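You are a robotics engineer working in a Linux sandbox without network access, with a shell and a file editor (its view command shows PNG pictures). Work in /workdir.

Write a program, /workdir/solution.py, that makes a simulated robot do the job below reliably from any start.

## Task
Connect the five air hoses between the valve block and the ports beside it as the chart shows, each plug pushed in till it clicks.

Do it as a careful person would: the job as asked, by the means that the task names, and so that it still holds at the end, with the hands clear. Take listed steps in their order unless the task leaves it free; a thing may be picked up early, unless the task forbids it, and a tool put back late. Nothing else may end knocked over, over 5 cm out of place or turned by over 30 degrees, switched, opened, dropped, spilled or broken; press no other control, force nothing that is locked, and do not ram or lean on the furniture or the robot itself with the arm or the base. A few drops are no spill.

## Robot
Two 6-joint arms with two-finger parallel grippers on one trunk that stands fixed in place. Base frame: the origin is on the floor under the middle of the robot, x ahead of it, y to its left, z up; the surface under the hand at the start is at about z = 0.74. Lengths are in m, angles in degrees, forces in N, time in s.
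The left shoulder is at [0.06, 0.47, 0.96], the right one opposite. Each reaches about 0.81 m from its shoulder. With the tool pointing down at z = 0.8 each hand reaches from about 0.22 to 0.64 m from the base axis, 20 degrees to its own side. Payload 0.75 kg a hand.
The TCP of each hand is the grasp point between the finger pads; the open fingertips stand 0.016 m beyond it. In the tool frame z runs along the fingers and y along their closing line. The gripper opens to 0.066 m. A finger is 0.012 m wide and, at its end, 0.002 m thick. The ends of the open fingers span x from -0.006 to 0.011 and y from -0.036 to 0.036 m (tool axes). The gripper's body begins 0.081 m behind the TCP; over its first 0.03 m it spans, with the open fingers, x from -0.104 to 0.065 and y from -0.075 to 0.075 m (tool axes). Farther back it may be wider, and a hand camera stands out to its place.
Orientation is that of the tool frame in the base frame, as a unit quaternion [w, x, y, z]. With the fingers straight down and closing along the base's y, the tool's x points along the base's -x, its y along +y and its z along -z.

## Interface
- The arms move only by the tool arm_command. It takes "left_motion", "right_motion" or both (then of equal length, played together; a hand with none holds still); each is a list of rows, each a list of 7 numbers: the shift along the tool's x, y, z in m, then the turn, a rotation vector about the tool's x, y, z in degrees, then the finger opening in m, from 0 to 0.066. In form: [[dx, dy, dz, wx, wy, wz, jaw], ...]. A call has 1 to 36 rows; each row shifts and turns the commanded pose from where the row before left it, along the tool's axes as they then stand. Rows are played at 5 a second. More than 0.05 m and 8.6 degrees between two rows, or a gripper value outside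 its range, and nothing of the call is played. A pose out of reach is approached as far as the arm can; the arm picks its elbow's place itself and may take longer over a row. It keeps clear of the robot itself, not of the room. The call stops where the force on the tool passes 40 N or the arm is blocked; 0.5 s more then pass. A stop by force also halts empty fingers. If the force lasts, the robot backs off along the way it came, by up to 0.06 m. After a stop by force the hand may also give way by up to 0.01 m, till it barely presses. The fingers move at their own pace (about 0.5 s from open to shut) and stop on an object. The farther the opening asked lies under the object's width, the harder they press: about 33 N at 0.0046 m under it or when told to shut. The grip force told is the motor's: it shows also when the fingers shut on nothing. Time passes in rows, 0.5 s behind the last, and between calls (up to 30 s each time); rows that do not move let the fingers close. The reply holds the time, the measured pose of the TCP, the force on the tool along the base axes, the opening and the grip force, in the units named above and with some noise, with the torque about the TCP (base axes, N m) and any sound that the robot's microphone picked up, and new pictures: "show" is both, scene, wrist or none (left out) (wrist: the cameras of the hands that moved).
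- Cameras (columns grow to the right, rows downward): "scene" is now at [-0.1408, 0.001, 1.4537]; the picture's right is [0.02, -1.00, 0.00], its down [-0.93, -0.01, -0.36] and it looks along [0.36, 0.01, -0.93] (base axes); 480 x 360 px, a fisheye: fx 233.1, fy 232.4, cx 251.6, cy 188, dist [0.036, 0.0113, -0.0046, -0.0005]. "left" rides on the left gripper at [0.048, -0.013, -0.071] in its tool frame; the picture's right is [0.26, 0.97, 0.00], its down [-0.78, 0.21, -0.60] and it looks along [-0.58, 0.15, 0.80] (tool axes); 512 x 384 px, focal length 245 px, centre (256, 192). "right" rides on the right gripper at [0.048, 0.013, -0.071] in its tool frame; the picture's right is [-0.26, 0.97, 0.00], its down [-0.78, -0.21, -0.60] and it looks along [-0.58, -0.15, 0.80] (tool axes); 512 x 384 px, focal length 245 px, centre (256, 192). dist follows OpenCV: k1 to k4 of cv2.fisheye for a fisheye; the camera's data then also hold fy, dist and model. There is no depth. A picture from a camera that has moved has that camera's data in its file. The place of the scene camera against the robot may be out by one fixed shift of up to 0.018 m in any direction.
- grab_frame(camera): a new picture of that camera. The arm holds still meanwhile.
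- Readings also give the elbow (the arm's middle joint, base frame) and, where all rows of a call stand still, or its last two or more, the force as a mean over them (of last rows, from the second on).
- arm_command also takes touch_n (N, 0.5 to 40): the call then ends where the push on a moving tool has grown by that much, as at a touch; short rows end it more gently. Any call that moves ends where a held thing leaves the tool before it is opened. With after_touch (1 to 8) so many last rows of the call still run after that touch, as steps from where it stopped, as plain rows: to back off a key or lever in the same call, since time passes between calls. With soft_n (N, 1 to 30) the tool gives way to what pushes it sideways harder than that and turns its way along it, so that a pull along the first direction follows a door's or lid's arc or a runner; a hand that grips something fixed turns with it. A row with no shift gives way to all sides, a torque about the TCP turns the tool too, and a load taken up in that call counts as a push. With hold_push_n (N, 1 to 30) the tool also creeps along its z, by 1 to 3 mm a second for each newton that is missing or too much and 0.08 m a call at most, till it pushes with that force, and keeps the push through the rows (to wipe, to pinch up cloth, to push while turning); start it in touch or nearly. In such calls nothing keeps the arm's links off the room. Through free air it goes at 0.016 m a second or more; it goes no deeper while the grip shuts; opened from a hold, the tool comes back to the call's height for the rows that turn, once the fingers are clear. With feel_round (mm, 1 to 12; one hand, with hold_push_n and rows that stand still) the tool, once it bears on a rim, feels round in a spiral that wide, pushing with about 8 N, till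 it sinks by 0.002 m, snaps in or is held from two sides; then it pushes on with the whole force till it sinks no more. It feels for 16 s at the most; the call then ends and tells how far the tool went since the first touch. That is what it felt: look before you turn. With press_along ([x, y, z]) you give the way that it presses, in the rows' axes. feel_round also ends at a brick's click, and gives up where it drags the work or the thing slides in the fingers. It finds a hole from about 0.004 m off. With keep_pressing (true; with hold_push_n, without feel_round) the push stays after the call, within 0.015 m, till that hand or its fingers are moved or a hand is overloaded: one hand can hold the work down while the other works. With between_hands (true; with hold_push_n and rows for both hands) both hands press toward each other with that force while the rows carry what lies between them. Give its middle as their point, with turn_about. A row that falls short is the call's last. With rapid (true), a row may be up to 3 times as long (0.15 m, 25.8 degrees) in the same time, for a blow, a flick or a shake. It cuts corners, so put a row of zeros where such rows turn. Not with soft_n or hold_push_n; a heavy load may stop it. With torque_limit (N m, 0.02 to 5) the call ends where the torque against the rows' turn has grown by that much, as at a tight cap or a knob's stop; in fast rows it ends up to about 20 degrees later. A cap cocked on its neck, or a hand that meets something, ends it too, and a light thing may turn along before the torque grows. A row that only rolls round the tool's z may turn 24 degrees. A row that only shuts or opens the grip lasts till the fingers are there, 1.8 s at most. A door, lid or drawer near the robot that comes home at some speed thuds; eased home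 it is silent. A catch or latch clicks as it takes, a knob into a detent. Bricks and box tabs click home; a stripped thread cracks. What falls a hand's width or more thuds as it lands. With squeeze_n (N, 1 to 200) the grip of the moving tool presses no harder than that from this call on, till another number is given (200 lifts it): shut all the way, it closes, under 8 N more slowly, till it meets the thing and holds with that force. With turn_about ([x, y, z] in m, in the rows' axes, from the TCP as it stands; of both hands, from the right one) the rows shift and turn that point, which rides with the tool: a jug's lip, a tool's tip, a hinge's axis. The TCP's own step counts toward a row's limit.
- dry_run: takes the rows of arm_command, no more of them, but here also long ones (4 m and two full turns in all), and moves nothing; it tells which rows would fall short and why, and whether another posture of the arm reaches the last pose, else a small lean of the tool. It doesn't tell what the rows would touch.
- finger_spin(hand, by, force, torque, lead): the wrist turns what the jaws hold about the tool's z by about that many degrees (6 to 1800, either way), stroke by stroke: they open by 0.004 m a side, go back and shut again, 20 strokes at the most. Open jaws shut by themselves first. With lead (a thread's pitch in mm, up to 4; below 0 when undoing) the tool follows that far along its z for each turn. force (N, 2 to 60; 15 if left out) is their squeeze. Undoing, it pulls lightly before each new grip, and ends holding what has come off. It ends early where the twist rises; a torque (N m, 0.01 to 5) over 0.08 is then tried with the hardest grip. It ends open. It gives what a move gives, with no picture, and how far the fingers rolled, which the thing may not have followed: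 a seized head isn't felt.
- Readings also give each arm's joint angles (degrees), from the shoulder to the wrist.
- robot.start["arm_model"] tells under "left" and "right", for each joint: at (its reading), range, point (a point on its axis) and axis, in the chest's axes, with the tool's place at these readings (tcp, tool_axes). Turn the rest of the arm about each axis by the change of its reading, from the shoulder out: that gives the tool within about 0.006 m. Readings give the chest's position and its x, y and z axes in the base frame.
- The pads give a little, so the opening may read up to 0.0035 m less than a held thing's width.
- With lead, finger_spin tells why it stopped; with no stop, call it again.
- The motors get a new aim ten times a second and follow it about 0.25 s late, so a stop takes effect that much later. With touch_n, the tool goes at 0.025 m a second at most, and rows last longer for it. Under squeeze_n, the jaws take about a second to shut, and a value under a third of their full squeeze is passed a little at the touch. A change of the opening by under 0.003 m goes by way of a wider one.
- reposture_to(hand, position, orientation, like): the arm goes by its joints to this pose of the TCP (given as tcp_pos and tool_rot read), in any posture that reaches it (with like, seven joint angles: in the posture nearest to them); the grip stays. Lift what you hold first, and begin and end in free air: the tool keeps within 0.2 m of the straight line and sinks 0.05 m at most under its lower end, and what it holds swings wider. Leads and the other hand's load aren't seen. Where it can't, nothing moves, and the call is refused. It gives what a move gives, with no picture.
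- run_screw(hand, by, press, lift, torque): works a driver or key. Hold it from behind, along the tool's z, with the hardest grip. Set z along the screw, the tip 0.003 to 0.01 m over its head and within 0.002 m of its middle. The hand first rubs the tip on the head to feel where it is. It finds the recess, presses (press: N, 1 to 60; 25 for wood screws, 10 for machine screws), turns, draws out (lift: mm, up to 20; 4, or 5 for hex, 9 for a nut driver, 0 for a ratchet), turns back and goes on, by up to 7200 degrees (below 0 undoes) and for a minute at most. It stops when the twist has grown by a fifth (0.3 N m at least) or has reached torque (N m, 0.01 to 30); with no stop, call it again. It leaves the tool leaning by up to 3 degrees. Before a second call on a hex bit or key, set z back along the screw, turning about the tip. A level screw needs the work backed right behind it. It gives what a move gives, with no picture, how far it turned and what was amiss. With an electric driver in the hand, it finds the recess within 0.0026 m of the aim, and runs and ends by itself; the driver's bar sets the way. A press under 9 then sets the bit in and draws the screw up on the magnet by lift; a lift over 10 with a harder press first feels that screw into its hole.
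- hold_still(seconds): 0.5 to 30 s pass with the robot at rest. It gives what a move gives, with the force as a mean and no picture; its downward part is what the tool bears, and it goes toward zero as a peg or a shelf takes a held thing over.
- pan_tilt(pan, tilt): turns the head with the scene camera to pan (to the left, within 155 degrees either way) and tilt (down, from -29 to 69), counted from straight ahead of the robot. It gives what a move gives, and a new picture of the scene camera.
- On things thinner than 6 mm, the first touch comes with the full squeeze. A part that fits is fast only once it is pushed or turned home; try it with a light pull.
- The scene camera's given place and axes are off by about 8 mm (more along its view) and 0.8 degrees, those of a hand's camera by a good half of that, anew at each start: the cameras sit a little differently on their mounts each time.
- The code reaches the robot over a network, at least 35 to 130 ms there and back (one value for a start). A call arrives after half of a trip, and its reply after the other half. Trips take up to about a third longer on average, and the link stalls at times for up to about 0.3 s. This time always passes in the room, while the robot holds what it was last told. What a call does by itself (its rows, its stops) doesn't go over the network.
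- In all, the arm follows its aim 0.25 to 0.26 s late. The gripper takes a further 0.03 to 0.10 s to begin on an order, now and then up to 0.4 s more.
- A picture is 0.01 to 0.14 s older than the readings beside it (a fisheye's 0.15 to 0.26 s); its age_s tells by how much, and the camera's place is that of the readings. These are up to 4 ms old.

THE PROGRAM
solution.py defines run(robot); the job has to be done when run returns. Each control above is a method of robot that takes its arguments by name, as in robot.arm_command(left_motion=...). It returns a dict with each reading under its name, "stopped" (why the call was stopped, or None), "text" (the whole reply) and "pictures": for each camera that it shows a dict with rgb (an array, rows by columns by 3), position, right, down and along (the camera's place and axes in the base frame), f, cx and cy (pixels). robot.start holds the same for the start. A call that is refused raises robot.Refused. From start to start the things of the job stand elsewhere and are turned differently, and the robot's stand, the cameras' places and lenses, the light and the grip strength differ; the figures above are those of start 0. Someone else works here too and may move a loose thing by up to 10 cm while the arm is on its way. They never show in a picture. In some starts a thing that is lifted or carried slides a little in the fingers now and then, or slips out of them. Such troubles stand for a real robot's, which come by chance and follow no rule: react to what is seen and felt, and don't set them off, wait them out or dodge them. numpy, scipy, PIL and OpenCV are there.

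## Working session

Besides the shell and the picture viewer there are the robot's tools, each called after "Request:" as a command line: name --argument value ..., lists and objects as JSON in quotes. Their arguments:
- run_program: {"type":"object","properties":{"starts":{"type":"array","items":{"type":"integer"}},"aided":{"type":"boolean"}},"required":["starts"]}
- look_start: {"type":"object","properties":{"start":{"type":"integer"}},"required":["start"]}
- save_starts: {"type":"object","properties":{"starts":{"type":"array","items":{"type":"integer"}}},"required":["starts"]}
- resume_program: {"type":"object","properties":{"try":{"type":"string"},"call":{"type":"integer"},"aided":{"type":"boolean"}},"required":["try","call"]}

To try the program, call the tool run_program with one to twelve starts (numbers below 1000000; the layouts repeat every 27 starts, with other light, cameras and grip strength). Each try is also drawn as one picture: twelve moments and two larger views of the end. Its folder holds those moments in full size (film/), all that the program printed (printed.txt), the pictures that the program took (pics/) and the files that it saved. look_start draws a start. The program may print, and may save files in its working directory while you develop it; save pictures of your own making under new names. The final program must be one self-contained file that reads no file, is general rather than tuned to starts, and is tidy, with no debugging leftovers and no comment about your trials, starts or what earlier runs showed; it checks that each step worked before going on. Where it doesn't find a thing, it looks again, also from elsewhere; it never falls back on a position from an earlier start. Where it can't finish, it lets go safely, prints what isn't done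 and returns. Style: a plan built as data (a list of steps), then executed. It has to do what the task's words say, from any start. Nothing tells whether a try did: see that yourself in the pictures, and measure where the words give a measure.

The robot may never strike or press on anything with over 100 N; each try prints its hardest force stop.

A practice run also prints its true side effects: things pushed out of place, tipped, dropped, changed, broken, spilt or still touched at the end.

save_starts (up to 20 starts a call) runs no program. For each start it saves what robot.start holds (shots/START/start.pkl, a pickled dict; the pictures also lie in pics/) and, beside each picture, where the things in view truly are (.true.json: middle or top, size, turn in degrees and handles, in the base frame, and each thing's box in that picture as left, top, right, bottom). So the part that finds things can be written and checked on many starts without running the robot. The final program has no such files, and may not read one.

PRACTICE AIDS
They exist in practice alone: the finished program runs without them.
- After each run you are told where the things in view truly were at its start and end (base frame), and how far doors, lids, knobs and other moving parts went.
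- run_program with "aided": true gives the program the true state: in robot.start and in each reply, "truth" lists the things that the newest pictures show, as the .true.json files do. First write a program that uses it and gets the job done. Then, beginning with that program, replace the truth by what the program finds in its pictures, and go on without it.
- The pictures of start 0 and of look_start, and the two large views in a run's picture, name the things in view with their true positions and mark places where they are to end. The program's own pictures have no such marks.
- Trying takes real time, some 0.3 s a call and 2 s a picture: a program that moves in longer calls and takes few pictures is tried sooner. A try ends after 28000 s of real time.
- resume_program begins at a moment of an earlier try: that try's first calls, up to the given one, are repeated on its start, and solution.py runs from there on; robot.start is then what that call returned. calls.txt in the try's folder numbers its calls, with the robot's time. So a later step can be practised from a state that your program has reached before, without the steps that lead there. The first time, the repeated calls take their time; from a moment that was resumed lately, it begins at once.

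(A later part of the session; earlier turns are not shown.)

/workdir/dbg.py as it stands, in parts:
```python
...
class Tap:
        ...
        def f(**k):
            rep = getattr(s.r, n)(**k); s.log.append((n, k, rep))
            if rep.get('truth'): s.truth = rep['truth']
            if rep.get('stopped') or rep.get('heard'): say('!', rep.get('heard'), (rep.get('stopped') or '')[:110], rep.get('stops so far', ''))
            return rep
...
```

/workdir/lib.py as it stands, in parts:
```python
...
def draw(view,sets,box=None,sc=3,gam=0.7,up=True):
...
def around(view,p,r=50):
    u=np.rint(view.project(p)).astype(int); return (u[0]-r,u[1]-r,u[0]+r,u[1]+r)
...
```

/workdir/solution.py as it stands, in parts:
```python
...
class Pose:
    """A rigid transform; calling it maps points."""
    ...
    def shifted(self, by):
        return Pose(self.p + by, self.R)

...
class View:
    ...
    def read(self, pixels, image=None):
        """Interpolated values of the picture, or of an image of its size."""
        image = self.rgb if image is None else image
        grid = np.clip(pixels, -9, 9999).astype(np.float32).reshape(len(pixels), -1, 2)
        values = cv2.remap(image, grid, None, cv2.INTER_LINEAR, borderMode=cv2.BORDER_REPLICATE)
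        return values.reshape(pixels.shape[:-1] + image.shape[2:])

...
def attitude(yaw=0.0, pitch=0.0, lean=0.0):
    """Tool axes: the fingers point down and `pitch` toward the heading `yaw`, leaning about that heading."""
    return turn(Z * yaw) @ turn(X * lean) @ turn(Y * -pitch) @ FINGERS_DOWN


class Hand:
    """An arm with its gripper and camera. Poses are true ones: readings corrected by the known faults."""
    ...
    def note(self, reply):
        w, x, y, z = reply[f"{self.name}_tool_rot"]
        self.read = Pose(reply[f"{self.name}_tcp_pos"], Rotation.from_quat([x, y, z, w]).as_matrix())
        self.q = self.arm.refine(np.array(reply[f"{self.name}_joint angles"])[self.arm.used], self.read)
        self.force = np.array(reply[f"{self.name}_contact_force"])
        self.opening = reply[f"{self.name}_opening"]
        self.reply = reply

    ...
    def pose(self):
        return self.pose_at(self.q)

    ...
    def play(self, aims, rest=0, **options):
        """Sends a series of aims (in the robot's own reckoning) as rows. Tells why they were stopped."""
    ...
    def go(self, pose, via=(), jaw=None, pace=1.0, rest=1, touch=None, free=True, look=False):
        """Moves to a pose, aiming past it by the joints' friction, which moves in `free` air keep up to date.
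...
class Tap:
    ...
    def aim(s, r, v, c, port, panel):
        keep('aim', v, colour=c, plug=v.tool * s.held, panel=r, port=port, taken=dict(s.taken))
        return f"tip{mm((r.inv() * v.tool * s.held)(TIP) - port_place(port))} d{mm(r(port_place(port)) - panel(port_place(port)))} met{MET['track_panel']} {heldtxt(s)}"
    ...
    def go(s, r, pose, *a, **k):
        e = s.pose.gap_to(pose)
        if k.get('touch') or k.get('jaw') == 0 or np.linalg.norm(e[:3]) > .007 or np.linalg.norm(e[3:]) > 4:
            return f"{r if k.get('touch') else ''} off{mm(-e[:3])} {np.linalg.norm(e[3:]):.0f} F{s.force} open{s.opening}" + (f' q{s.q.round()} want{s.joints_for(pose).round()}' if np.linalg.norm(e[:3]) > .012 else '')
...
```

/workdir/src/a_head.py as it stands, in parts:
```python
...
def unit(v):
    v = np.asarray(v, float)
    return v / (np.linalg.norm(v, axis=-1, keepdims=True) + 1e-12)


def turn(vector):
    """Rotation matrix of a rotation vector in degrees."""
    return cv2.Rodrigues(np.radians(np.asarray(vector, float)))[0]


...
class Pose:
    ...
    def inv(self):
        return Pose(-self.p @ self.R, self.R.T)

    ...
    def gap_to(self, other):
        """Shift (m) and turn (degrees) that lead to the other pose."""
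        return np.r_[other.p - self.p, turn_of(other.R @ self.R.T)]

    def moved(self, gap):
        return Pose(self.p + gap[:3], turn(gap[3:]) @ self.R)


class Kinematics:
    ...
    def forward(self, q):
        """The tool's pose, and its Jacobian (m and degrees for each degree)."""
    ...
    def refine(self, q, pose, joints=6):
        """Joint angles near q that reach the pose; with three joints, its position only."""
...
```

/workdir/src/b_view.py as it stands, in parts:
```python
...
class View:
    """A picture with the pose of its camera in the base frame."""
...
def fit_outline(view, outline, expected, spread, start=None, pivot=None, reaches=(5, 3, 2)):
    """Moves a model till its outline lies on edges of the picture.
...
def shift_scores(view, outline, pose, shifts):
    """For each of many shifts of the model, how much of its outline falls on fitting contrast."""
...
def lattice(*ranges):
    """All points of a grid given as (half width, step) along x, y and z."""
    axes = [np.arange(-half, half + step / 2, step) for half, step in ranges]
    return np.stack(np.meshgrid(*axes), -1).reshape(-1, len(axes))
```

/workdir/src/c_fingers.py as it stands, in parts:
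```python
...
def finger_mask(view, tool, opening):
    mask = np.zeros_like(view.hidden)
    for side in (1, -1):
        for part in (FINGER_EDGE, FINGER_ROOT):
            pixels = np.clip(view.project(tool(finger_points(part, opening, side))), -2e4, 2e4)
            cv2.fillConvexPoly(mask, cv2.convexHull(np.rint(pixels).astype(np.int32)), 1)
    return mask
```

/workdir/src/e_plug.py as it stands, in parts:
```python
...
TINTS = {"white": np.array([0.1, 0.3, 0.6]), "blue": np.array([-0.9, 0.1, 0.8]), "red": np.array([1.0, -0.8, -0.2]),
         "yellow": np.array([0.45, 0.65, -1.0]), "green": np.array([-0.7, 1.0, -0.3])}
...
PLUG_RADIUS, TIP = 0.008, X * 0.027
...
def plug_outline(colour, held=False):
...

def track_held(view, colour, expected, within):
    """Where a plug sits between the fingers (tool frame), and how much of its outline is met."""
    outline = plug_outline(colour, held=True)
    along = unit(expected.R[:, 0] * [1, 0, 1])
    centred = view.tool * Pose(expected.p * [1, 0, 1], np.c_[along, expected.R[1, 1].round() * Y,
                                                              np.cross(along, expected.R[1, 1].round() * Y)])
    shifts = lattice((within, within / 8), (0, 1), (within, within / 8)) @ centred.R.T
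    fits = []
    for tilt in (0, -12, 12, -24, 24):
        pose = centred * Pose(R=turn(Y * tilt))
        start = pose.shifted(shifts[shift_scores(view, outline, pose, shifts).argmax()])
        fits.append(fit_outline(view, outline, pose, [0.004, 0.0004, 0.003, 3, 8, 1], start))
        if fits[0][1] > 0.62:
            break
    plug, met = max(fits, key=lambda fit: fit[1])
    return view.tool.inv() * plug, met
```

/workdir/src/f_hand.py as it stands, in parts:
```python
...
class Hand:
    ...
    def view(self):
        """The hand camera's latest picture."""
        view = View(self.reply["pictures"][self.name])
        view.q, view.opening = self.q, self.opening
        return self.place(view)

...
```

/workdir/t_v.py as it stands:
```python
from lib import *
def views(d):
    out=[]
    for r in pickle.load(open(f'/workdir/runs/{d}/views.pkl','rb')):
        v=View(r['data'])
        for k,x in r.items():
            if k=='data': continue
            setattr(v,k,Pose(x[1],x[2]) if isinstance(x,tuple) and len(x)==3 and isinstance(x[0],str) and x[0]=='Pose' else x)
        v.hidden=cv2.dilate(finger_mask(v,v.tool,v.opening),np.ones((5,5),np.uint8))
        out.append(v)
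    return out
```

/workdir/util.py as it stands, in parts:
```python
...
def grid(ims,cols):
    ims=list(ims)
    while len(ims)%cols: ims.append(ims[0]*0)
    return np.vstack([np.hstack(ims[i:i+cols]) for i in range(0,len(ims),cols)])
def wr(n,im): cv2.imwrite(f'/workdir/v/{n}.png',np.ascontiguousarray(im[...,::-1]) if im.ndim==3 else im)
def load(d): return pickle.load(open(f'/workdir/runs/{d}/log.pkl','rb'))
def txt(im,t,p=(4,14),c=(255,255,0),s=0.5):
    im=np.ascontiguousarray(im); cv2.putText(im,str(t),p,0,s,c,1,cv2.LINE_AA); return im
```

```bash
cd /workdir && python - <<'E'
import pickle
for d,idx in (('012_start0',(128,368)),('012_start4',(70,214,215,224,231,266,317))):
    L=pickle.load(open(f'runs/{d}/log.pkl','rb'))
    for i in idx:
        n,k,r=L[i]
        t=r['text']; print(d,i,{a:b for a,b in k.items() if 'motion' not in a and a!='press_along'}); print('   ',t[t.index('head pan'):][28:].replace('\n',' | ')[:500])
print(list(r.keys()))
E
```

```text
012_start0 128 {'touch_n': 14, 'show': 'none'}
    stopped in row 4 (right hand): the force on the tool changed by as much as was asked; the commanded pose now lies on the row's line, as far along as the tool got
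012_start0 368 {'touch_n': 12, 'show': 'none'}
    stopped in row 8 (right hand): the force on the tool changed by as much as was asked; the commanded pose now lies on the row's line, as far along as the tool got
012_start4 70 {'touch_n': 12, 'show': 'none'}
     | stopped in row 9 (right hand): the force on the tool changed by as much as was asked; the commanded pose now lies on the row's line, as far along as the tool got
012_start4 214 {'hold_push_n': 15, 'feel_round': 5, 'show': 'none'}
    
012_start4 215 {'touch_n': 14, 'show': 'none'}
     | stopped in row 8 (right hand): the force on the tool changed by as much as was asked; the commanded pose now lies on the row's line, as far along as the tool got
012_start4 224 {'hold_push_n': 18, 'feel_round': 5, 'show': 'none'}
     | stops so far: 1 | stopped in row 6 (right hand): the arm was blocked; the commanded pose is now the measured one
012_start4 231 {'hold_push_n': 22, 'feel_round': 5, 'show': 'none'}
     | heard: snap | stops so far: 2, the hardest at 40 N | stopped in row 6 (right hand): the force on the tool passed its limit at 40 N (the readings are from after the stop); the commanded pose is now the measured one
012_start4 266 {'show': 'none'}
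     | stops so far: 3, the hardest at 40 N | stopped in row 2 (right hand): the force on the tool passed its limit at 40 N (the readings are from after the stop); the commanded pose is now the measured one
012_start4 317 {'touch_n': 12, 'show': 'none'}
     | stops so far: 3, the hardest at 40 N | stopped in row 9 (right hand): the force on the tool changed by as much as was asked; the commanded pose now lies on the row's line, as far along as the tool got
['stopped', 'text', 'time', 'left_tcp_pos', 'left_tool_rot', 'left_contact_force', 'left_moment', 'left_opening', 'left_grasp_force', 'left_joint angles', 'left_elbow', 'right_tcp_pos', 'right_tool_rot', 'right_contact_force', 'right_moment', 'right_opening', 'right_grasp_force', 'right_joint angles', 'right_elbow', "right joints allow a turn about the tool's z of", 'chest position', 'chest axes', 'head pan, tilt', 'stops so far', 'stopped in row 9 (right hand)', 'truth', 'pictures']
```

```bash
cd /workdir && cat > exp1.py <<'E'

def run(robot):
    np.set_printoptions(precision=4, suppress=True, linewidth=170)
    h = Hand(robot, 'right')
    def tail(r):
        t = r['text']; return t[t.index('head pan'):][28:].replace('\n', ' | ') if 'head pan' in t else t
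    def dry(tag):
        print(tag, 'aim', h.aim.p, 'read', h.read.p, 't', h.reply['time'])
        for rows in ([[0, 0, 0, 0, 0, 0, h.jaw]], [[-1.0, 0, 0, 0, 0, 0, h.jaw]]):
            print('    ', robot.dry_run(right_motion=rows)['text'].replace('\n', ' | ')[:400])
    h.go(Pose([0.33, -0.42, 0.85], attitude()), jaw=0.03)
    dry('a')
    def rep(pose):
        x, y, z, w = Rotation.from_matrix(pose.R).as_quat()
        r = robot.reposture_to(hand='right', position=pose.p.tolist(), orientation=[w, x, y, z], like=list(h.reply['right_joint angles']))
        h.note(r); h.aim = pose; print('rep', tail(r))
    rep(h.aim); dry('b')
    rep(h.aim.shifted([0.01, 0, 0])); dry('c')
    h.play([], rest=3); dry('d')
    h.go(Pose([0.33, -0.42, 0.775], attitude()))
    dry('e')
    h.go(Pose([0.33, -0.42, 0.735], attitude()), pace=0.07, touch=12); print(tail(h.reply))
    dry('f')
    try:
        rep(h.read.shifted([0, 0, 0.002])); dry('g')
    except robot.Refused as e: print('refused', e)
E
cat src/*.py exp1.py > solution.py
```

```text
(no output)
```

Request:
run_program --starts '[0]' --aided true

```text
start 0: the program ran to its end; ended at 11 s after 21 calls; force stops 0; side effects: none; picture: runs/013_start0/film.png
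truly, at the start (base frame, m): blue air hose middle [0.455, 0.072, 0.743]; blue hose plug middle [0.475, 0.304, 0.748], turned 173.0 degrees; blue hose plug middle [0.431, -0.159, 0.748], turned 176.0 degrees; white air hose middle [0.461, -0.173, 0.743]; white hose plug middle [0.496, 0.058, 0.748], turned 172.0 degrees; white hose plug middle [0.427, -0.403, 0.748], turned 172.0 degrees; red air hose middle [0.425, 0.092, 0.744]; red hose plug middle [0.377, 0.32, 0.748], turned -167.0 degrees; red hose plug middle [0.481, -0.134, 0.748], turned -165.0 degrees; green air hose middle [0.347, -0.064, 0.743]; green hose plug middle [0.335, 0.168, 0.748], turned -177.0 degrees; green hose plug middle [0.359, -0.297, 0.748], turned -177.0 degrees; yellow air hose middle [0.291, -0.002, 0.743]; yellow hose plug middle [0.286, 0.231, 0.748], turned -179.0 degrees; yellow hose plug middle [0.295, -0.235, 0.748], turned -179.0 degrees
truly, at the end (base frame, m): blue air hose middle [0.455, 0.072, 0.743]; blue hose plug middle [0.475, 0.304, 0.748], turned 173.0 degrees; blue hose plug middle [0.431, -0.159, 0.748], turned 176.0 degrees; white air hose middle [0.461, -0.173, 0.743]; white hose plug middle [0.496, 0.058, 0.748], turned 172.0 degrees; white hose plug middle [0.427, -0.403, 0.748], turned 172.0 degrees; red air hose middle [0.425, 0.092, 0.744]; red hose plug middle [0.377, 0.32, 0.748], turned -167.0 degrees; red hose plug middle [0.481, -0.134, 0.748], turned -165.0 degrees; green air hose middle [0.347, -0.064, 0.743]; green hose plug middle [0.335, 0.168, 0.748], turned -177.0 degrees; green hose plug middle [0.359, -0.297, 0.748], turned -177.0 degrees; yellow air hose middle [0.291, -0.002, 0.743]; yellow hose plug middle [0.286, 0.231, 0.748],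 turned -179.0 degrees; yellow hose plug middle [0.295, -0.235, 0.748], turned -179.0 degrees; red-banded pack middle [0.307, -0.574, 0.765], turned 0.0 degrees
a aim [ 0.3271 -0.4209  0.8458] read [ 0.3295 -0.4188  0.8485] t 3.0
     every row is in reach
     right hand would fall short: row 1 (row 1: joint 2 at its end (1 is at the shoulder); short by 0.671 m and 0.0 degrees; no clear posture reaches the last pose from here)
rep 
b aim [ 0.3271 -0.4209  0.8458] read [ 0.327  -0.4205  0.8454] t 3.9
     every row is in reach
     right hand would fall short: row 1 (row 1: joint 2 at its end (1 is at the shoulder); short by 0.67 m and 0.0 degrees; no clear posture reaches the last pose from here)
rep 
c aim [ 0.3371 -0.4209  0.8458] read [ 0.3321 -0.4211  0.8427] t 4.7
     every row is in reach
     right hand would fall short: row 1 (row 1: joint 2 at its end (1 is at the shoulder); short by 0.68 m and 0.0 degrees; no clear posture reaches the last pose from here)
d aim [ 0.3371 -0.4209  0.8458] read [ 0.3325 -0.4211  0.8428] t 6.0
     every row is in reach
     right hand would fall short: row 1 (row 1: joint 2 at its end (1 is at the shoulder); short by 0.68 m and 0.0 degrees; no clear posture reaches the last pose from here)
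e aim [ 0.3262 -0.4202  0.7718] read [ 0.3262 -0.4196  0.7704] t 7.4
     every row is in reach
     right hand would fall short: row 1 (row 1: joint 2 at its end (1 is at the shoulder); short by 0.67 m and 0.0 degrees; no clear posture reaches the last pose from here)
stopped in row 8 (right hand): the force on the tool changed by as much as was asked; the commanded pose now lies on the row's line, as far along as the tool got
f aim [ 0.3246 -0.4205  0.7564] read [ 0.3246 -0.4205  0.7564] t 9.6
     every row is in reach
     right hand would fall short: row 1 (row 1: joint 2 at its end (1 is at the shoulder); short by 0.673 m and 0.0 degrees; no clear posture reaches the last pose from here)
rep 
g aim [ 0.3246 -0.4205  0.7584] read [ 0.3245 -0.4205  0.7565] t 10.7
     every row is in reach
     right hand would fall short: row 1 (row 1: joint 2 at its end (1 is at the shoulder); short by 0.675 m and 0.0 degrees; no clear posture reaches the last pose from here)
```

```bash
cd /workdir && cat t_fr.py | head -40; cat > t_lag.py <<'E'
from lib import *
class R0:
    def __init__(s,st): s.start=st
def lagdata(d,name):
    L=load(d); h=Hand(R0(L[0][2]),name); aim=h.read; good=True; out=[]; qa=h.q.copy(); last=np.zeros(6)
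    for i,(n,k,r) in enumerate(L[1:],1):
        if n=='reposture_to' and k['hand']==name:
            w,x,y,z=k['orientation']; aim=Pose(k['position'],Rotation.from_quat([x,y,z,w]).as_matrix()); good=True; h.note(r); continue
        rows=k.get(name+'_motion')
        if n!='arm_command' or not rows: continue
        q0=h.q.copy(); h.note(r); qs=[]
        for row in rows:
            aim=aim*Pose(row[:3],turn(row[3:6])); qa=h.arm.refine(qa,aim); qs.append(qa)
        if r['stopped'] or 'hold_push_n' in k:
            good=bool(r['stopped']) and 'measured one' in r['stopped']; aim=h.read; qa=h.q.copy(); continue
        if good: out.append(dict(i=i,q0=q0,q=h.q.copy(),qs=np.array(qs),p=h.read.p,F=h.force,touch='touch_n' in k,jaw=rows[-1][6],J=h.arm.forward(h.q)[1]))
    return out
if __name__=='__main__':
    ims=[]
    for d in sys.argv[1:]:
        for name in ('left','right'):
            D=[x for x in lagdata(d,name) if x['p'][2]>0.772]
            for j in range(3):
                im=np.full((240,320,3),255,np.uint8)
                for y in range(-2,3): cv2.line(im,(0,120-y*50),(320,120-y*50),(200,200,200) if y else (0,0,0),1)
                for x in np.arange(.2,.7,.1): cv2.line(im,(int((x-.15)*600),0),(int((x-.15)*600),240),(200,200,200),1)
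                for x in D:
                    mv=x['q'][j]-x['q0'][j]; e=x['qs'][-1][j]-x['q'][j]; reach=-np.degrees(x['J'][2,1])
                    u=np.r_[x['q0'][j]+e,x['qs'][:,j]]; dq=np.diff(u); dq=dq[np.abs(dq)>1e-2]
                    s=np.sign(dq[-1]) if len(dq) else 0
                    cv2.circle(im,(int((reach-.15)*600),int(120-e*50)),2,(255,0,0) if s>0 else (0,0,255),-1 if abs(mv)>1 else 1)
                ims.append(txt(im,f'{d} {name} j{j+1}',c=(0,0,0)))
    wr('lag',grid(ims,3))
E
python t_lag.py 012_start0 012_start4
```

```text
from t_v import *
class R0:
    def __init__(s,st): s.start=st
def trace(d,name):
    L=load(d); h=Hand(R0(L[0][2]),name); aim=h.read; aq=h.q; out=[]
    for i,(n,k,rep) in enumerate(L[1:],1):
        if f'{name}_motion' not in k: continue
        for r in k[f'{name}_motion']: aim=aim*Pose(r[:3],turn(r[3:6]))
        h.note(rep); aq=h.arm.solve(aim,h.q); out.append((i,len(k[f'{name}_motion']),aq,h.q,h.force,rep['time']))
    return out
if __name__=='__main__':
  for name,rg in (('left',range(24,58)),('right',range(83,93))):
    T=trace('009_start4',name)
    for p,t in zip(T,T[1:]):
        if t[0] in rg: print(t[0],t[1],'daim',' '.join('%6.2f'%x for x in t[2]-p[2]),'| dq',' '.join('%6.2f'%x for x in t[3]-p[3]),'| lag',' '.join('%5.2f'%x for x in t[2]-t[3]))
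```

View /workdir/v/lag.png

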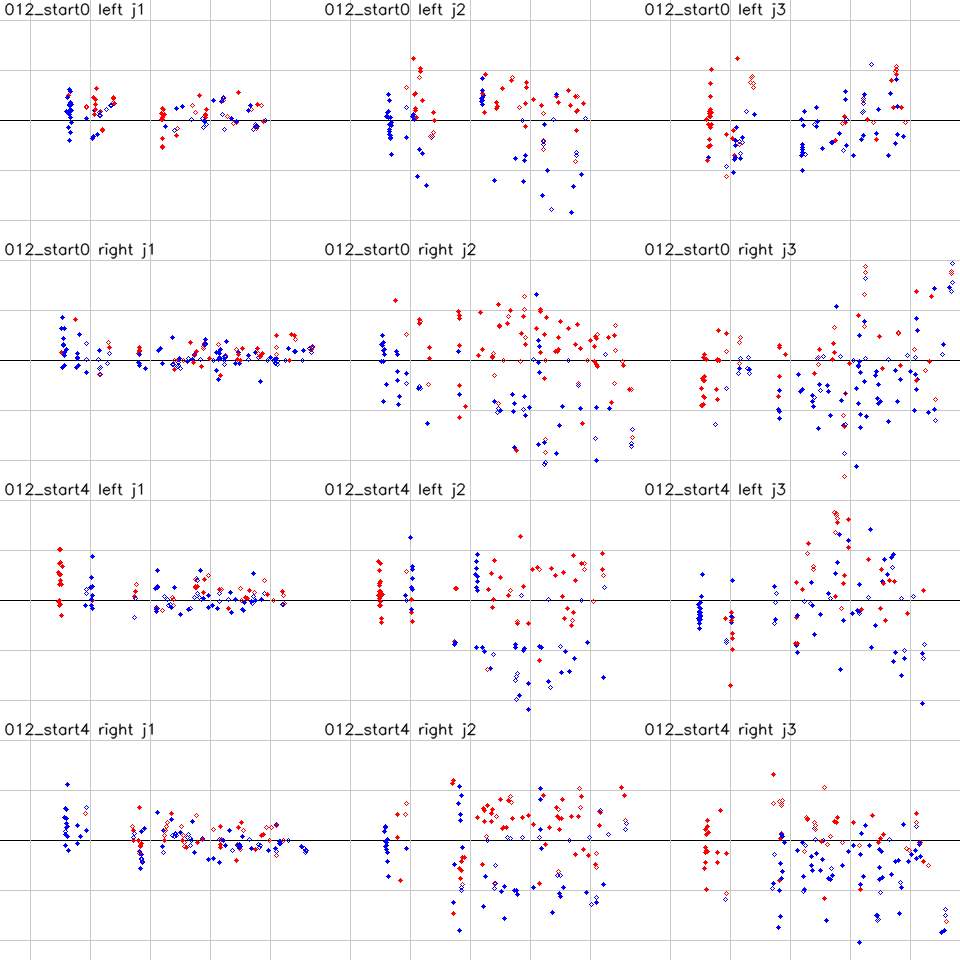

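```bash
cd /workdir && cat > t_v.py <<'E'
from lib import *
def views(d,tags=None):
    out=[]; L=load(d)
    for r in pickle.load(open(f'/workdir/runs/{d}/views.pkl','rb')):
        if tags and r['tag'] not in tags: continue
        i=r['call']
        while not L[i][2].get('pictures'): i-=1
        name=[k for k in L[i][2]['pictures'] if k!='scene'][0]
        v=View(L[i][2]['pictures'][name]); v.hand=name; v.truth=L[i][2].get('truth'); v.run=d
        for k,x in r.items():
            setattr(v,k,Pose(x[1],x[2]) if isinstance(x,tuple) and len(x)==3 and isinstance(x[0],str) and x[0]=='Pose' else x)
        v.hidden=cv2.dilate(finger_mask(v,v.tool,v.opening),np.ones((5,5),np.uint8))
        out.append(v)
    return out
def show_plug(v,plug,colour,r=90,sc=1.7,held=False,label=''):
    P=plug_outline(colour,held)(v,plug)[0]
    return txt(draw(v,[(plug(P),(255,0,255))],around(v,plug.p,r),sc),label)
E
grep -v search_from runs/012_start0/out.txt | cut -c1-170 | sed -n '70,400p' | grep -v "choose_grasp -> (False" | grep -v "push_home ->" | head -150
```

```text
 116    press -> False tip[-0.3 -3.4  2. ] 16.7s F[-16.5  -2.6   5.6]
 117    go -> False off[ 17.4 -20.4 -14.5] 2 F[ 1.1  6.4 -4.7] open0.0152 q[ 57.  54.  71. -67.  23. 126.] want[ 59.  54.  70. -66.  23. 126.]
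 118    aim_at -> tip[ -0.2 -23.9 -12.8] d[ 0.2 -0.   0.5] met0.65 held[ 2.3 -0.2 10.6] p42 met0.44 open0.0152
 119    go ->  off[ 22.1 -20.3  -8.1] 3 F[-3.6  1.7 -4. ] open0.0152 q[ 58.  54.  69. -67.  27. 127.] want[ 61.  54.  69. -67.  27. 127.]
 119    aim_at -> tip[  2.  -22.6  -1.2] d[-0.1 -0.2 -0. ] met0.67 held[ 1.2 -0.  12.3] p41 met0.47 open0.0152
 120    go ->  off[ 10.3 -12.5 -15.5] 2 F[-11.3  -7.2   3.7] open0.0152 q[ 58.  57.  67. -66.  25. 123.] want[ 59.  55.  68. -65.  24. 123.]
 120    aim_at -> tip[ -2.4 -14.  -13.3] d[ 0.7  0.3 -0.5] met0.68 held[3.8 0.2 9.8] p38 met0.58 open0.0152
 121    go ->  off[  2.   -7.7 -11.8] 2 F[-13.6  -4.6  -3.3] open0.0152 q[ 57.  57.  65. -51.  24. 109.] want[ 57.  56.  65. -53.  23. 110.]
 122    go ->  off[  2.1  -5.9 -10.1] 1 F[-8.6  1.8 -5.3] open0.0152
 123    go ->  off[ 1.9 -4.5 -8.5] 1 F[-7.7  3.4 -7.7] open0.0152
 124    go ->  off[ 1.8 -4.5 -8.2] 1 F[-6.9  1.3 -6.5] open0.0152
 125    go ->  off[ 2.  -4.1 -7.3] 1 F[-8.   0.6 -6.5] open0.0152
 126    go ->  off[ 1.7 -3.7 -6.5] 0 F[-2.3  8.6 -7.7] open0.0152
 127    press -> False tip[-0.9 -5.2 -6.4] 17.4s F[-17.1  -5.   -2.1]
 128    ! None stopped in row 4 (right hand): the force on the tool changed by as much as was asked; the commanded pose now l 
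 128    go -> True off[17.5 -0.3  0.4] 0 F[-1.5 -0.9  0.7] open0.0152 q[ 56.  55.  67. -51.  20. 107.] want[ 58.  53.  70. -57.  20. 114.]
 129    aim_at -> tip[-1.8 -4.7 -5.2] d[-0.6  0.   0.3] met0.68 held[3.9 0.2 9.7] p37 met0.65 open0.0152
 129  set_down (white (1 1))
 130    go ->  off[-13.3  10.    3.2] 2 F[-2.7 -6.9  1.4] open0.0152 q[ 72.  57.  57. -42.  56.  90.] want[ 70.  57.  57. -42.  57.  90.]
 131    go -> False off[-4.6  8.3  3.9] 2 F[-1.5 -3.2  1.8] open0.0152
 133    go ->  off[-10.1   7.2  13.1] 2 F[ 2.   6.8 -2.4] open0.0262 q[ 72.  54.  58. -42.  57.  88.] want[ 71.  56.  57. -42.  57.  89.]
 133  set_down -> <-136 80 8.0 h2 t0>
 134  go ->  off[-5.5  2.   6.6] 3 F[3.1 1.3 0.4] open0.0262
 137  go ->  off[-7.4  4.5  3.4] 2 F[-2.9 -5.8 -0.4] open0.066
 138  go ->  off[-3.2  0.9  6.5] 3 F[3.3 1.6 0.7] open0.066
 138  pick (white <-141 102 7.2 h26 t-1> (1 1))
 138    choose_grasp -> (True G(l f0 p22 l0 j0.032 room76 ease20))
 139    spot -> <-141 104 11.8 h27 t-3> err[-10.9   4.    0.6] 2 tilt90
 141    go -> False off[ 2.4 -0.3  2.3] 1 F[ 0.8 -0.5  1.5] open0.0317
 142    go ->  off[1.8 1.  1.7] 0 F[-1.9  2.7  2.9] open0.0152
 143    go ->  off[ -1.9   3.6 -11.4] 1 F[ 0.4 -1.  -4. ] open0.0152 q[ 59.  41.  86. -24.  53. 101.] want[ 59.  40.  86. -23.  53. 101.]
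 143  pick -> True held[ 5.3 -0.2 10.4] p19 met0.6 open0.0152 err[-9.7  3.7 -0.8] 1 tilt91
 143  push_home (white 1)
 144    aim_at -> tip[-54.7  -1.6  33.1] d[ 0.7  1.6 -0.1] met0.78 held[ 5.2 -0.3 10.3] p19 met0.55 open0.0152
 145    aim_at -> tip[-21.1   3.4   5.5] d[ 0.2 -0.8  0.6] met0.71 held[ 5.2 -0.2 10.5] p19 met0.66 open0.0152
 146    aim_at -> tip[-9.1 -0.1 -1.2] d[ 0.4 -0.1  0.2] met0.75 held[ 5.2 -0.2 10.6] p19 met0.68 open0.0152
 148    ! snap stopped in row 6 (left hand): it sank and bears again, or is held from two sides; the commanded pose is now th 
 148    press -> True tip[13.8 -0.7  1.7] 6.1s F[-1.5  2.3  1.8]
 150  go ->  off[ 1.1  2.3 -9.3] 1 F[ 4.9 -5.7 -2.3] open0.0262
 152  go ->  off[-2.4  5.9 -3. ] 1 F[-2.5 -2.1 -0.1] open0.066
 152  pick (white <-81 -297 7.6 h-84 t0> (SUCK -1))
 152    choose_grasp -> (True G(r f0 p22 l0 j0.032 room9 ease28))
 153    go ->  off[ 0.4 13.3 -2.4] 2 F[-3.1 -2.2  1.4] open0.042 q[ 34.  31. 101. -22.  58. 130.] want[ 32.  31. 102. -23.  59. 131.]
 153    spot -> <-81 -295 12.8 h-89 t-4> err[-6.7  4.4  1.6] -0 tilt90
 154    go ->  off[-6.8  6.9 -4.3] 1 F[0.6 0.3 3. ] open0.0319
 155    go ->  off[2.  9.9 9.4] 2 F[-0.1  0.7 -3.1] open0.0319 q[ 31.  31. 102. -19.  55. 132.] want[ 30.  32. 103. -19.  55. 132.]
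 157    go ->  off[4.  5.5 6.2] 2 F[ 1.3  1.1 -2.8] open0.0319
 159    go -> False off[-0.7 10.3 -0.5] 1 F[-3.1 -1.2  1.8] open0.0319
 160    go ->  off[0.4 3.3 4.7] 1 F[ 4.1  3.1 -3.4] open0.0152
 161    go ->  off[-0.8  5.4  5.7] 1 F[ 5.5  2.2 -3.5] open0.0152
 161  pick -> True held[-6.5  0.6  9.9] p23 met0.64 open0.0152 err[-6.   4.9  1.8] -1 tilt89
 161  push_home (white SUCK)
 162    go ->  off[-3.4  8.1  7.9] 2 F[ 2.5  2.4 -2.5] open0.0152
 162    aim_at -> tip[-56.4  10.1  42.5] d[ 0.4 -1.2  0. ] met0.86 held[-8.   0.  12.5] p17 met0.77 open0.0152
 163    aim_at -> tip[-25.3   1.8   6.7] d[0.5 0.8 0.1] met0.87 held[-7.7  0.1 12.1] p18 met0.73 open0.0152
 164    aim_at -> tip[-10.1   3.9  -0.4] d[0.1 0.  0.3] met0.84 held[-7.9  0.1 12.3] p17 met0.73 open0.0152
 168    ! None stopped in row 6 (right hand): it sank and bears again, or is held from two sides; the commanded pose is now t 
 168    press -> False tip[10.6  0.7 -1. ] 4.2s F[-1.2 -1.4  2.4]
 169    ! snap stopped in row 6 (right hand): it sank and bears again, or is held from two sides; the commanded pose is now t 
 169    press -> True tip[14.1  0.9 -1.9] 4.5s F[-1.3 -1.5  1.8]
 171  go ->  off[-5.   6.1  6. ] 1 F[ 3.9  3.3 -2.2] open0.0262
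 172  go ->  off[-2.4 -1.7  8.3] 1 F[2.5 1.6 0.3] open0.0262
 175  pick (blue <-176 325 6.5 h102 t-0> (FOLD 1))
 175    choose_grasp -> (True G(l f0 p22 l0 j0.032 room86 ease14))
 177    spot -> <-176 326 12.1 h105 t0> err[-10.6   3.3   1. ] 0 tilt90
 180    go -> False off[ 2.5 -2.   0.6] 1 F[-2.2  1.8  4.1] open0.0321
 181    go ->  off[ 1.7 -1.9  0.4] 0 F[-1.2  0.   2.1] open0.0152
 182  pick -> True held[ 0.1 -0.1  9.6] p21 met0.68 open0.0152 err[-10.5   3.2   0.6] 1 tilt91
 182  push_home (blue FOLD)
 183    aim_at -> tip[-57.5  -3.3  33.1] d[2.  2.  0.7] met0.85 held[ 0.2 -0.1  9.5] p21 met0.55 open0.0152
 184    aim_at -> tip[-21.7   1.5   5.4] d[ 0.  -0.8  0.9] met0.79 held[ 0.2 -0.1  9.4] p20 met0.51 open0.0152
 185    aim_at -> tip[-6.4 -1.3  0.6] d[-0.9 -0.1  0.3] met0.84 held[ 0.1 -0.1  9.6] p20 met0.58 open0.0152
 187    ! snap stopped in row 6 (left hand): it sank and bears again, or is held from two sides; the commanded pose is now th 
 187    press -> True tip[14.9 -0.2  2.1] 3.6s F[-1.8  1.3  2.9]
 189  go ->  off[-1.9  0.8 -8. ] 1 F[ 4.  -2.  -4.3] open0.0262
 191  pick (blue <-77 -124 6.9 h-80 t-0> (2 -1))
 191    choose_grasp -> (True G(r f0 p32 l0 j0.032 room9 ease5))
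 192    spot -> <-77 -122 11.2 h-85 t-0> err[-7.6  3.7  0.1] -0 tilt90
 199    go -> False off[ 1.8  1.4 -0.3] 0 F[-3.9 -4.5  4.4] open0.0321
 200    go ->  off[ 1.1  1.2 -0.6] 0 F[ 5.4  7.5 -2.1] open0.0152
 201  pick -> True held[1.3 0.1 8.6] p30 met0.74 open0.0152 err[-7.9  2.9 -1.2] 0 tilt92
 201  push_home (blue 2)
 202    aim_at -> tip[-54.7   1.4  31.7] d[ 0.1 -1.2 -0.9] met0.71 held[1.  0.1 9. ] p30 met0.69 open0.0152
 203    aim_at -> tip[-19.4  -1.6   6.4] d[0.3 0.3 0.4] met0.69 held[1.3 0.2 8.5] p30 met0.58 open0.0152
 204    aim_at -> tip[-5.7 -0.9  0.4] d[0.1 0.4 0.1] met0.62 held[1.3 0.2 8.4] p30 met0.61 open0.0152
 207    press -> False tip[-0.3  7.3 -0.2] 17.9s F[-15.8  -2.8  -1.4]
 208    go -> False off[17.5 -6.4  6.8] 2 F[-0.5  9.  -5.2] open0.0152 q[ 53.  51.  68. -22.  30.  71.] want[ 54.  51.  68. -20.  30.  70.]
 209    aim_at -> tip[-1.   0.3  8.8] d[ 0.  -0.2 -0. ] met0.64 held[1.4 0.2 8.4] p28 met0.68 open0.0152
 210    go ->  off[20.5 -9.8  8.1] 2 F[-1.4  7.1 -4.5] open0.0152 q[ 53.  48.  70. -27.  30.  78.] want[ 55.  49.  71. -24.  30.  77.]
 210    aim_at -> tip[ -0.6 -10.5  16.8] d[-0.3  0.1  0. ] met0.67 held[1.1 0.1 8.8] p27 met0.64 open0.0152
 211    go ->  off[ 7.8  0.6 11.1] 1 F[-16.4  -9.    3.3] open0.0152 q[ 53.  51.  66. -22.  31.  73.] want[ 53.  51.  67. -21.  31.  74.]
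 211    aim_at -> tip[-1.2  0.7 12.1] d[ 0.3 -0.  -0.1] met0.63 held[1.7 0.2 8. ] p28 met0.66 open0.0152
 212    go ->  off[2.8 2.8 8.4] 1 F[-16.6  -5.2   5.5] open0.0152
 213    go ->  off[2.7 3.5 6.9] 1 F[-11.2   0.8   3.8] open0.0152
 214    go ->  off[2.7 3.4 6.6] 1 F[-11.9   0.7   4.3] open0.0152
 218    ! snap stopped in row 6 (right hand): it sank and bears again, or is held from two sides; the commanded pose is now t 
 218    press -> True tip[13.  -0.5  0.7] 2.7s F[-1.6 -3.6  4.6]
 220  go ->  off[-9.7  1.7 -5.5] 1 F[ 3.1  5.5 -2.6] open0.0262
 221  go ->  off[-6.9  1.4 -1.2] 2 F[3.2 1.6 0.1] open0.0262
 224  go ->  off[-4.4  3.1 -4.5] 1 F[-1.8 -4.2  0. ] open0.066
 228  go ->  off[-7.7  3.5 -2.8] 2 F[-3.3 -6.  -2.4] open0.066
 229  pick (red <-146 -122 7.3 h-112 t0> (3 -1))
 229    choose_grasp -> (True G(r f0 p22 l-10 j0.032 room32 ease12))
 230    go ->  off[-6.8  1.3 -2.6] 1 F[-3.9 -4.1  2.2] open0.042
 230    spot -> <-147 -122 11.7 h-106 t0> err[-7.5  1.6  0.6] -0 tilt90
 235    go -> False off[-3.7  1.1 -0.9] 1 F[-3.1 -4.3  5.3] open0.0319
 236    go ->  off[-2.1  2.4  0.4] 0 F[ 2.6  4.4 -0.7] open0.0154
 237  pick -> True held[3.5 0.1 9.8] p20 met0.7 open0.0154 err[-8.3  1.8 -0.7] 0 tilt91
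 237  push_home (red 3)
 238    aim_at -> tip[-56.7   3.2  34.2] d[ 0.3 -1.1 -0.6] met0.72 held[3.5 0.1 9.8] p20 met0.72 open0.0154
 239    aim_at -> tip[-22.3  -0.2   6.4] d[ 0.6  0.9 -0. ] met0.72 held[ 3.3  0.  10.1] p20 met0.73 open0.0154
 240    aim_at -> tip[-9.1 -0.1  0.1] d[-0.2  0.1  0.2] met0.72 held[3.7 0.2 9.5] p20 met0.73 open0.0154
 242    ! snap stopped in row 6 (right hand): it sank and bears again, or is held from two sides; the commanded pose is now t 
 242    press -> True tip[13.8  0.7 -0.9] 4.9s F[-2.6 -3.4 -0.4]
 251  pick (red <-138 357 6.9 h117 t-0> (BACK 1))
 251    choose_grasp -> (True G(l f0 p22 l0 j0.032 room38 ease11))
 252    spot -> <-139 357 11.6 h111 t1> err[-11.6   3.    0.6] 1 tilt90
 258    go -> False off[0.6 0.3 1. ] 0 F[-0.1  0.4  5.9] open0.0319
 259    go ->  off[-3.3 -1.4  0.8] 1 F[-5.   1.5 10. ] open0.0154
 260  pick -> True held[ 3.5 -0.   7.7] p21 met0.7 open0.0154 err[-11.3   2.8   0.7] 3 tilt93
 260  push_home (red BACK)
 261    aim_at -> tip[-54.8   0.8  33.4] d[1.2 2.  0.4] met0.87 held[ 3.6 -0.   7.6] p21 met0.62 open0.0154
 262    aim_at -> tip[-23.    3.4   7.1] d[ 0.5 -0.7  0.6] met0.84 held[ 3.5 -0.   7.7] p21 met0.7 open0.0154
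 263    aim_at -> tip[-8.6  1.4 -0.1] d[-0.2 -0.4  0. ] met0.77 held[ 3.8 -0.1  7.2] p21 met0.72 open0.0154
 269    ! None stopped in row 6 (left hand): it sank and bears again, or is held from two sides; the commanded pose is now th 
 269    press -> False tip[ 9.3 -0.3  3.8] 10.7s F[-1.   0.2  3.3]
 270    ! snap stopped in row 6 (left hand): it sank and bears again, or is held from two sides; the commanded pose is now th 
 270    press -> True tip[13.9 -0.9  1. ] 8.8s F[ 0.2 -0.1  4. ]
 272  go ->  off[-5.   1.7 -7.5] 1 F[ 4.8 -4.2 -1.5] open0.0262
 275  pick (yellow <-216 -215 7.5 h-86 t-1> (EJECT -1))
 275    choose_grasp -> (True G(r f0 p22 l0 j0.032 room106 ease17))
 276    spot -> <-216 -215 12.0 h-89 t-0> err[-7.7 -0.3  1. ] 0 tilt90
 279    go -> False off[1.5 1.9 0.4] 0 F[-0.7 -0.4  2.4] open0.0319
 280    go ->  off[1.1 2.2 0.3] 0 F[0.2 0.6 0.8] open0.0152
 281  pick -> True held[1.2 0.1 8.6] p20 met0.68 open0.0152 err[-7.2 -0.4  0.3] -0 tilt92
 281  push_home (yellow EJECT)
 282    aim_at -> tip[-55.9   0.6  29.8] d[ 1.3 -0.2  0.2] met0.75 held[1.1 0.1 8.8] p20 met0.67 open0.0152
 283    aim_at -> tip[-24.6  -1.1   6.5] d[ 0.5  0.5 -0. ] met0.71 held[1.1 0.1 8.8] p20 met0.63 open0.0152
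 284    aim_at -> tip[-9.7  2.1 -2.2] d[ 0.3 -0.1  0.1] met0.71 held[0.9 0.  9. ] p20 met0.6 open0.0152
 287    ! snap stopped in row 6 (right hand): it sank and bears again, or is held from two sides; the commanded pose is now t 
 287    press -> True tip[13.3  1.   1.5] 5.5s F[-2.4 -0.2  4.3]
 292  pick (yellow <-236 57 7.1 h99 t3> (4 1))
 292    choose_grasp -> (True G(r f0 p22 l0 j0.032 room111 ease20))
 294    spot -> <-236 53 11.1 h99 t-4> err[-9.5 -1.3 -0.1] -1 tilt90
 296    go -> False off[ 2.3 -2.4 -0.8] 1 F[-2.9 -7.   5.3] open0.0323
 297    go ->  off[ 1.  -1.4 -0.8] 1 F[-1.1 -2.6  1.4] open0.0152
 298    go ->  off[ -0.7  -4.5 -13.5] 2 F[ 1.1  0.  -3.3] open0.0152 q[ 63.  44.  80.  14.  43. -46.] want[ 63.  42.  81.  15.  43. -46.]
 298  pick -> True held[0.6 0.1 8.6] p17 met0.69 open0.0152 err[-9.1 -0.3 -1. ] -0 tilt88
 298  push_home (yellow 4)
 299    aim_at -> tip[-53.4  -2.1  35.6] d[ 0.3 -0.9 -0.3] met0.75 held[0.5 0.1 8.8] p17 met0.63 open0.0152
```

```bash
cd /workdir && grep -v search_from runs/012_start0/out.txt | cut -c1-150 | sed -n '58,70p'; cat > t_a.py <<'E'
from t_v import *
V=[v for v in views(sys.argv[1],('aim','held')) if int(sys.argv[2])<=v.call<=int(sys.argv[3])]
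wr('a',grid([show_plug(v,v.plug,v.colour,75,2.2,True,f'{v.call}') for v in V],3))
E
python t_a.py 012_start0 104 119
```

```text
 105    press -> False tip[3.6 9.2 5.4] 18.2s F[-5.6 11.4 -3.6]
 106    go -> False off[ 17.9 -15.9   5. ] 2 F[-3.2  6.6 -5.8] open0.0152 q[ 57.  53.  71. -70.  21. 125.] want[ 59.  54.  70. -71.  21. 125.]
 107    aim_at -> tip[ 5.6 -6.8 10.7] d[ 0.5  0.1 -0.1] met0.68 held[-0.9 -0.5 15.5] p44 met0.41 open0.0152
 108    go ->  off[ 27.4 -27.    2.5] 3 F[-5.1  0.8 -2.6] open0.0152 q[ 59.  52.  73. -74.  28. 134.] want[ 62.  53.  71. -73.  28. 133.]
 108    aim_at -> tip[ -1.3 -29.3  12.4] d[-0.4 -0.3  0.3] met0.7 held[ 3.7  0.2 10. ] p40 met0.57 open0.0152
 109    go ->  off[  7.1 -11.4   8.9] 2 F[-17.3  -9.2   3.8] open0.0152 q[ 58.  54.  68. -60.  25. 120.] want[ 59.  55.  66. -60.  25. 119.]
 109    aim_at -> tip[ -1.  -12.4   8.8] d[ 0.2  0.1 -0.3] met0.63 held[ 3.7  0.2 10. ] p41 met0.58 open0.0152
 110    go ->  off[ 3.3 -8.8  7.3] 2 F[-22.3 -14.5   7.4] open0.0152
 111    go ->  off[ 3.1 -6.9  5.9] 1 F[-17.2  -8.7   2.9] open0.0152
 112    go ->  off[ 2.9 -6.4  5.5] 1 F[-17.4  -8.5   4.3] open0.0152
 113    go ->  off[ 3.  -4.9  4.7] 1 F[-15.8  -7.7   6. ] open0.0152
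 114    go ->  off[ 3.  -4.7  4.5] 1 F[-16.1  -7.5   3.7] open0.0152
 116    press -> False tip[-0.3 -3.4  2. ] 16.7s F[-16.5  -2.6   5.6]
```

View /workdir/v/a.png

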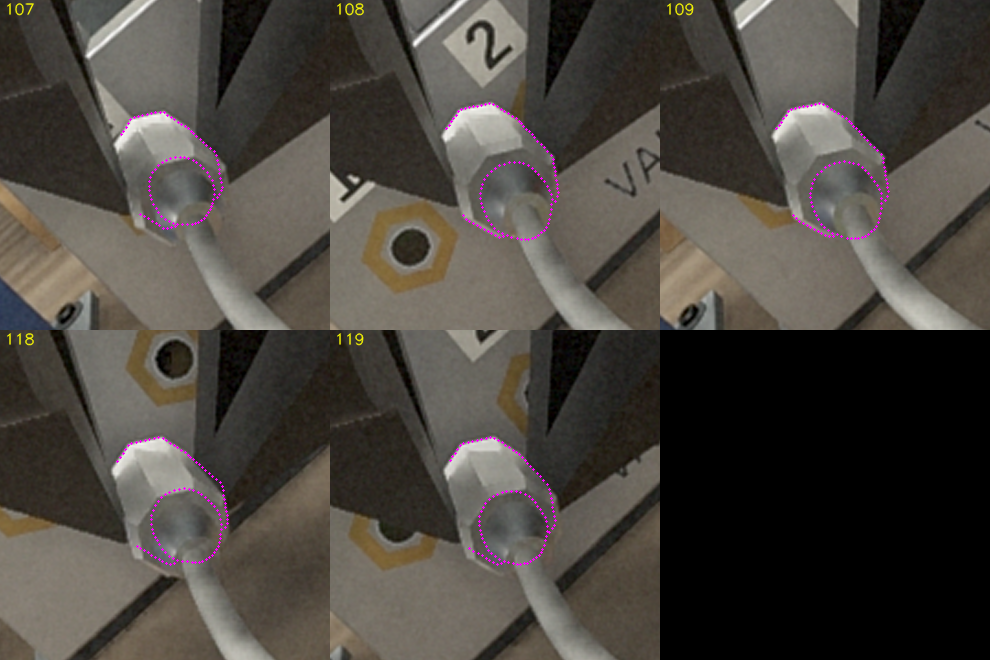

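```bash
cd /workdir && python - <<'E'
import re
p='src/e_plug.py'; s=open(p).read()
old=s[s.index('def track_held'):]
new='''def track_held(view, colour, expected, within):
    """Where a plug sits between the fingers (tool frame), and how much of its outline is met."""
    outline, spread = plug_outline(colour, held=True), [0.003, 0.0004, 0.003, 3, 6, 1]
    along, side = unit(expected.R[:, 0] * [1, 0, 1]), Y * np.sign(expected.R[1, 1])
    centred = view.tool * Pose(expected.p * [1, 0, 1], np.c_[along, side, np.cross(along, side)])
    shifts = lattice((within, within / 8), (0, 1), (within, within / 8)) @ centred.R.T
    fits = [fit_outline(view, outline, centred, spread, reaches=(3, 2, 2))]
    for tilt in (0, -8, 8, -16, 16, -28, 28):
        pose = centred * Pose(R=turn(Y * tilt))
        scores = shift_scores(view, outline, pose, shifts)
        for _ in range(2):
            shift = shifts[scores.argmax()]
            scores[np.linalg.norm(shifts - shift, axis=1) < 0.003] = -1
            fits.append(fit_outline(view, outline, pose.shifted(shift), spread, reaches=(4, 3, 2)))
        if max(met for _, met in fits) > 0.65:
            break
    plug, met = max(fits, key=lambda fit: fit[1] - np.linalg.norm(centred.gap_to(fit[0]) * ([10] * 3 + [0.002] * 3)))
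    return view.tool.inv() * plug, met
'''
open('old_track.py','w').write(old.replace('def track_held','def old_track'))
open(p,'w').write(s.replace(old,new))
E
cat > t_held.py <<'E'
from t_v import *
import time
exec(open('old_track.py').read())
rng=np.random.default_rng(0)
G=[]
for d in sys.argv[1:]:
    L=load(d); g=None; last=0
    for v in views(d,('aim','held')):
        if v.opening<.011: continue
        if v.tag=='held' or any('hold_push_n' in L[i][1] for i in range(last,v.call)): g=[]; G.append(g)
        g.append(v); last=v.call
G=[g for g in G if len(g)>=3]
def bench(f):
    rng=np.random.default_rng(0); out=[]; t0=time.time()
    for g in G:
        H=[v.tool.inv()*v.plug for v in g]; ref=H[0].moved(np.median([H[0].gap_to(h) for h in H],0))
        R=[f(v,v.colour,ref*Pose(rng.normal(0,.002,3)*[1,0,1],turn(Y*rng.normal(0,4))),0.006) for v in g for _ in range(2)]
        tips=np.array([ref.inv()(h(TIP)) for h,m in R])*1000; e=tips-np.median(tips,0)
        out+= [(g[0].colour,abs(a[2]),abs(a[0]),abs(a[1]),m[1]) for a,m in zip(e,R)]
    for c in TINTS:
        a=np.array([o[1:] for o in out if o[0]==c]); print(c,len(a),'z 90%%/max %.1f %.1f'%(np.percentile(a[:,0],90),a[:,0].max()),'x %.1f %.1f'%(np.percentile(a[:,1],90),a[:,1].max()),'y %.1f'%a[:,2].max(),'met %.2f %.2f'%(a[:,3].min(),np.median(a[:,3])))
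    print('time each',(time.time()-t0)/len(out))
if __name__=='__main__': bench(old_track); bench(track_held)
E
python t_held.py 012_start0 012_start4
```

```text
white 52 z 90%/max 1.1 18.2 x 1.6 7.7 y 0.7 met 0.42 0.63
blue 38 z 90%/max 0.2 0.3 x 0.5 0.6 y 0.2 met 0.50 0.68
red 44 z 90%/max 0.2 0.4 x 0.4 0.5 y 0.3 met 0.62 0.70
yellow 44 z 90%/max 0.2 0.2 x 0.3 0.4 y 0.4 met 0.60 0.66
green 38 z 90%/max 0.2 0.3 x 0.4 0.6 y 0.2 met 0.59 0.66
time each 0.035676014644128305
white 52 z 90%/max 0.1 1.8 x 0.5 3.5 y 0.6 met 0.45 0.63
blue 38 z 90%/max 0.2 0.3 x 0.4 0.8 y 0.2 met 0.50 0.68
red 44 z 90%/max 0.2 0.4 x 0.4 0.4 y 0.3 met 0.63 0.70
yellow 44 z 90%/max 0.2 0.3 x 0.3 0.5 y 0.4 met 0.60 0.67
green 38 z 90%/max 0.3 0.3 x 0.5 0.6 y 0.2 met 0.59 0.66
time each 0.09221849728513647
```

```bash
cd /workdir && python - <<'E'
from t_v import *
L=load('012_start4')
for i in range(263,269):
    n,k,r=L[i]; rows=np.array(k['right_motion']); print(i,len(rows),rows[:3,:6].round(4).tolist() if i==266 else '',r['right_tcp_pos'],r['right_contact_force'],r['right_opening'],r['right_joint angles'],r['time'])
print(L[266][2]['right_grasp_force'])
V=[v for v in views('012_start4',('spot','nospot')) if v.call in (41,260,270)]
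wr('a',grid([txt(draw(v,[(v.plug(plug_outline(v.colour)(v,v.plug)[0]),(255,0,255))],(96,30,416,350),1),v.call) for v in V],3))
E
```

```text
263 2  [0.2759, 0.0344, 0.7754] [-1.4, -1.2, -1.5] 0.0322 [63.6, 42.9, 0.0, 82.6, 14.0, 39.0, -45.5] 775.7
264 2  [0.2772, 0.0372, 0.7785] [-1.3, -3.1, -1.8] 0.0322 [63.6, 42.9, 0.0, 81.9, 14.0, 39.3, -45.5] 776.7
265 9  [0.2758, 0.0333, 0.7594] [-1.4, -1.5, 7.8] 0.0324 [63.4, 44.8, 0.0, 82.6, 15.4, 37.5, -47.4] 779.8
266 5 [[-0.008, -0.0041, -0.0036, 0.6311, -0.9533, -0.2481], [0.0, 0.0, 0.0, 0.0, 0.0, 0.0], [0.0, 0.0, 0.0, 0.0, 0.0, 0.0]] [0.2715, 0.0333, 0.7592] [-0.3, -0.6, 1.6] 0.0152 [63.7, 44.8, 0.0, 82.7, 15.7, 37.9, -47.5] 780.7
267 4  [0.2718, 0.0332, 0.7592] [1.0, 1.7, -0.1] 0.0262 [63.7, 44.8, 0.0, 82.7, 15.7, 37.9, -47.5] 782.4
268 5  [0.2734, 0.0248, 0.7831] [2.8, 5.8, -3.1] 0.0262 [63.2, 41.1, 0.0, 84.4, 14.6, 40.4, -46.7] 784.0
27.2
```

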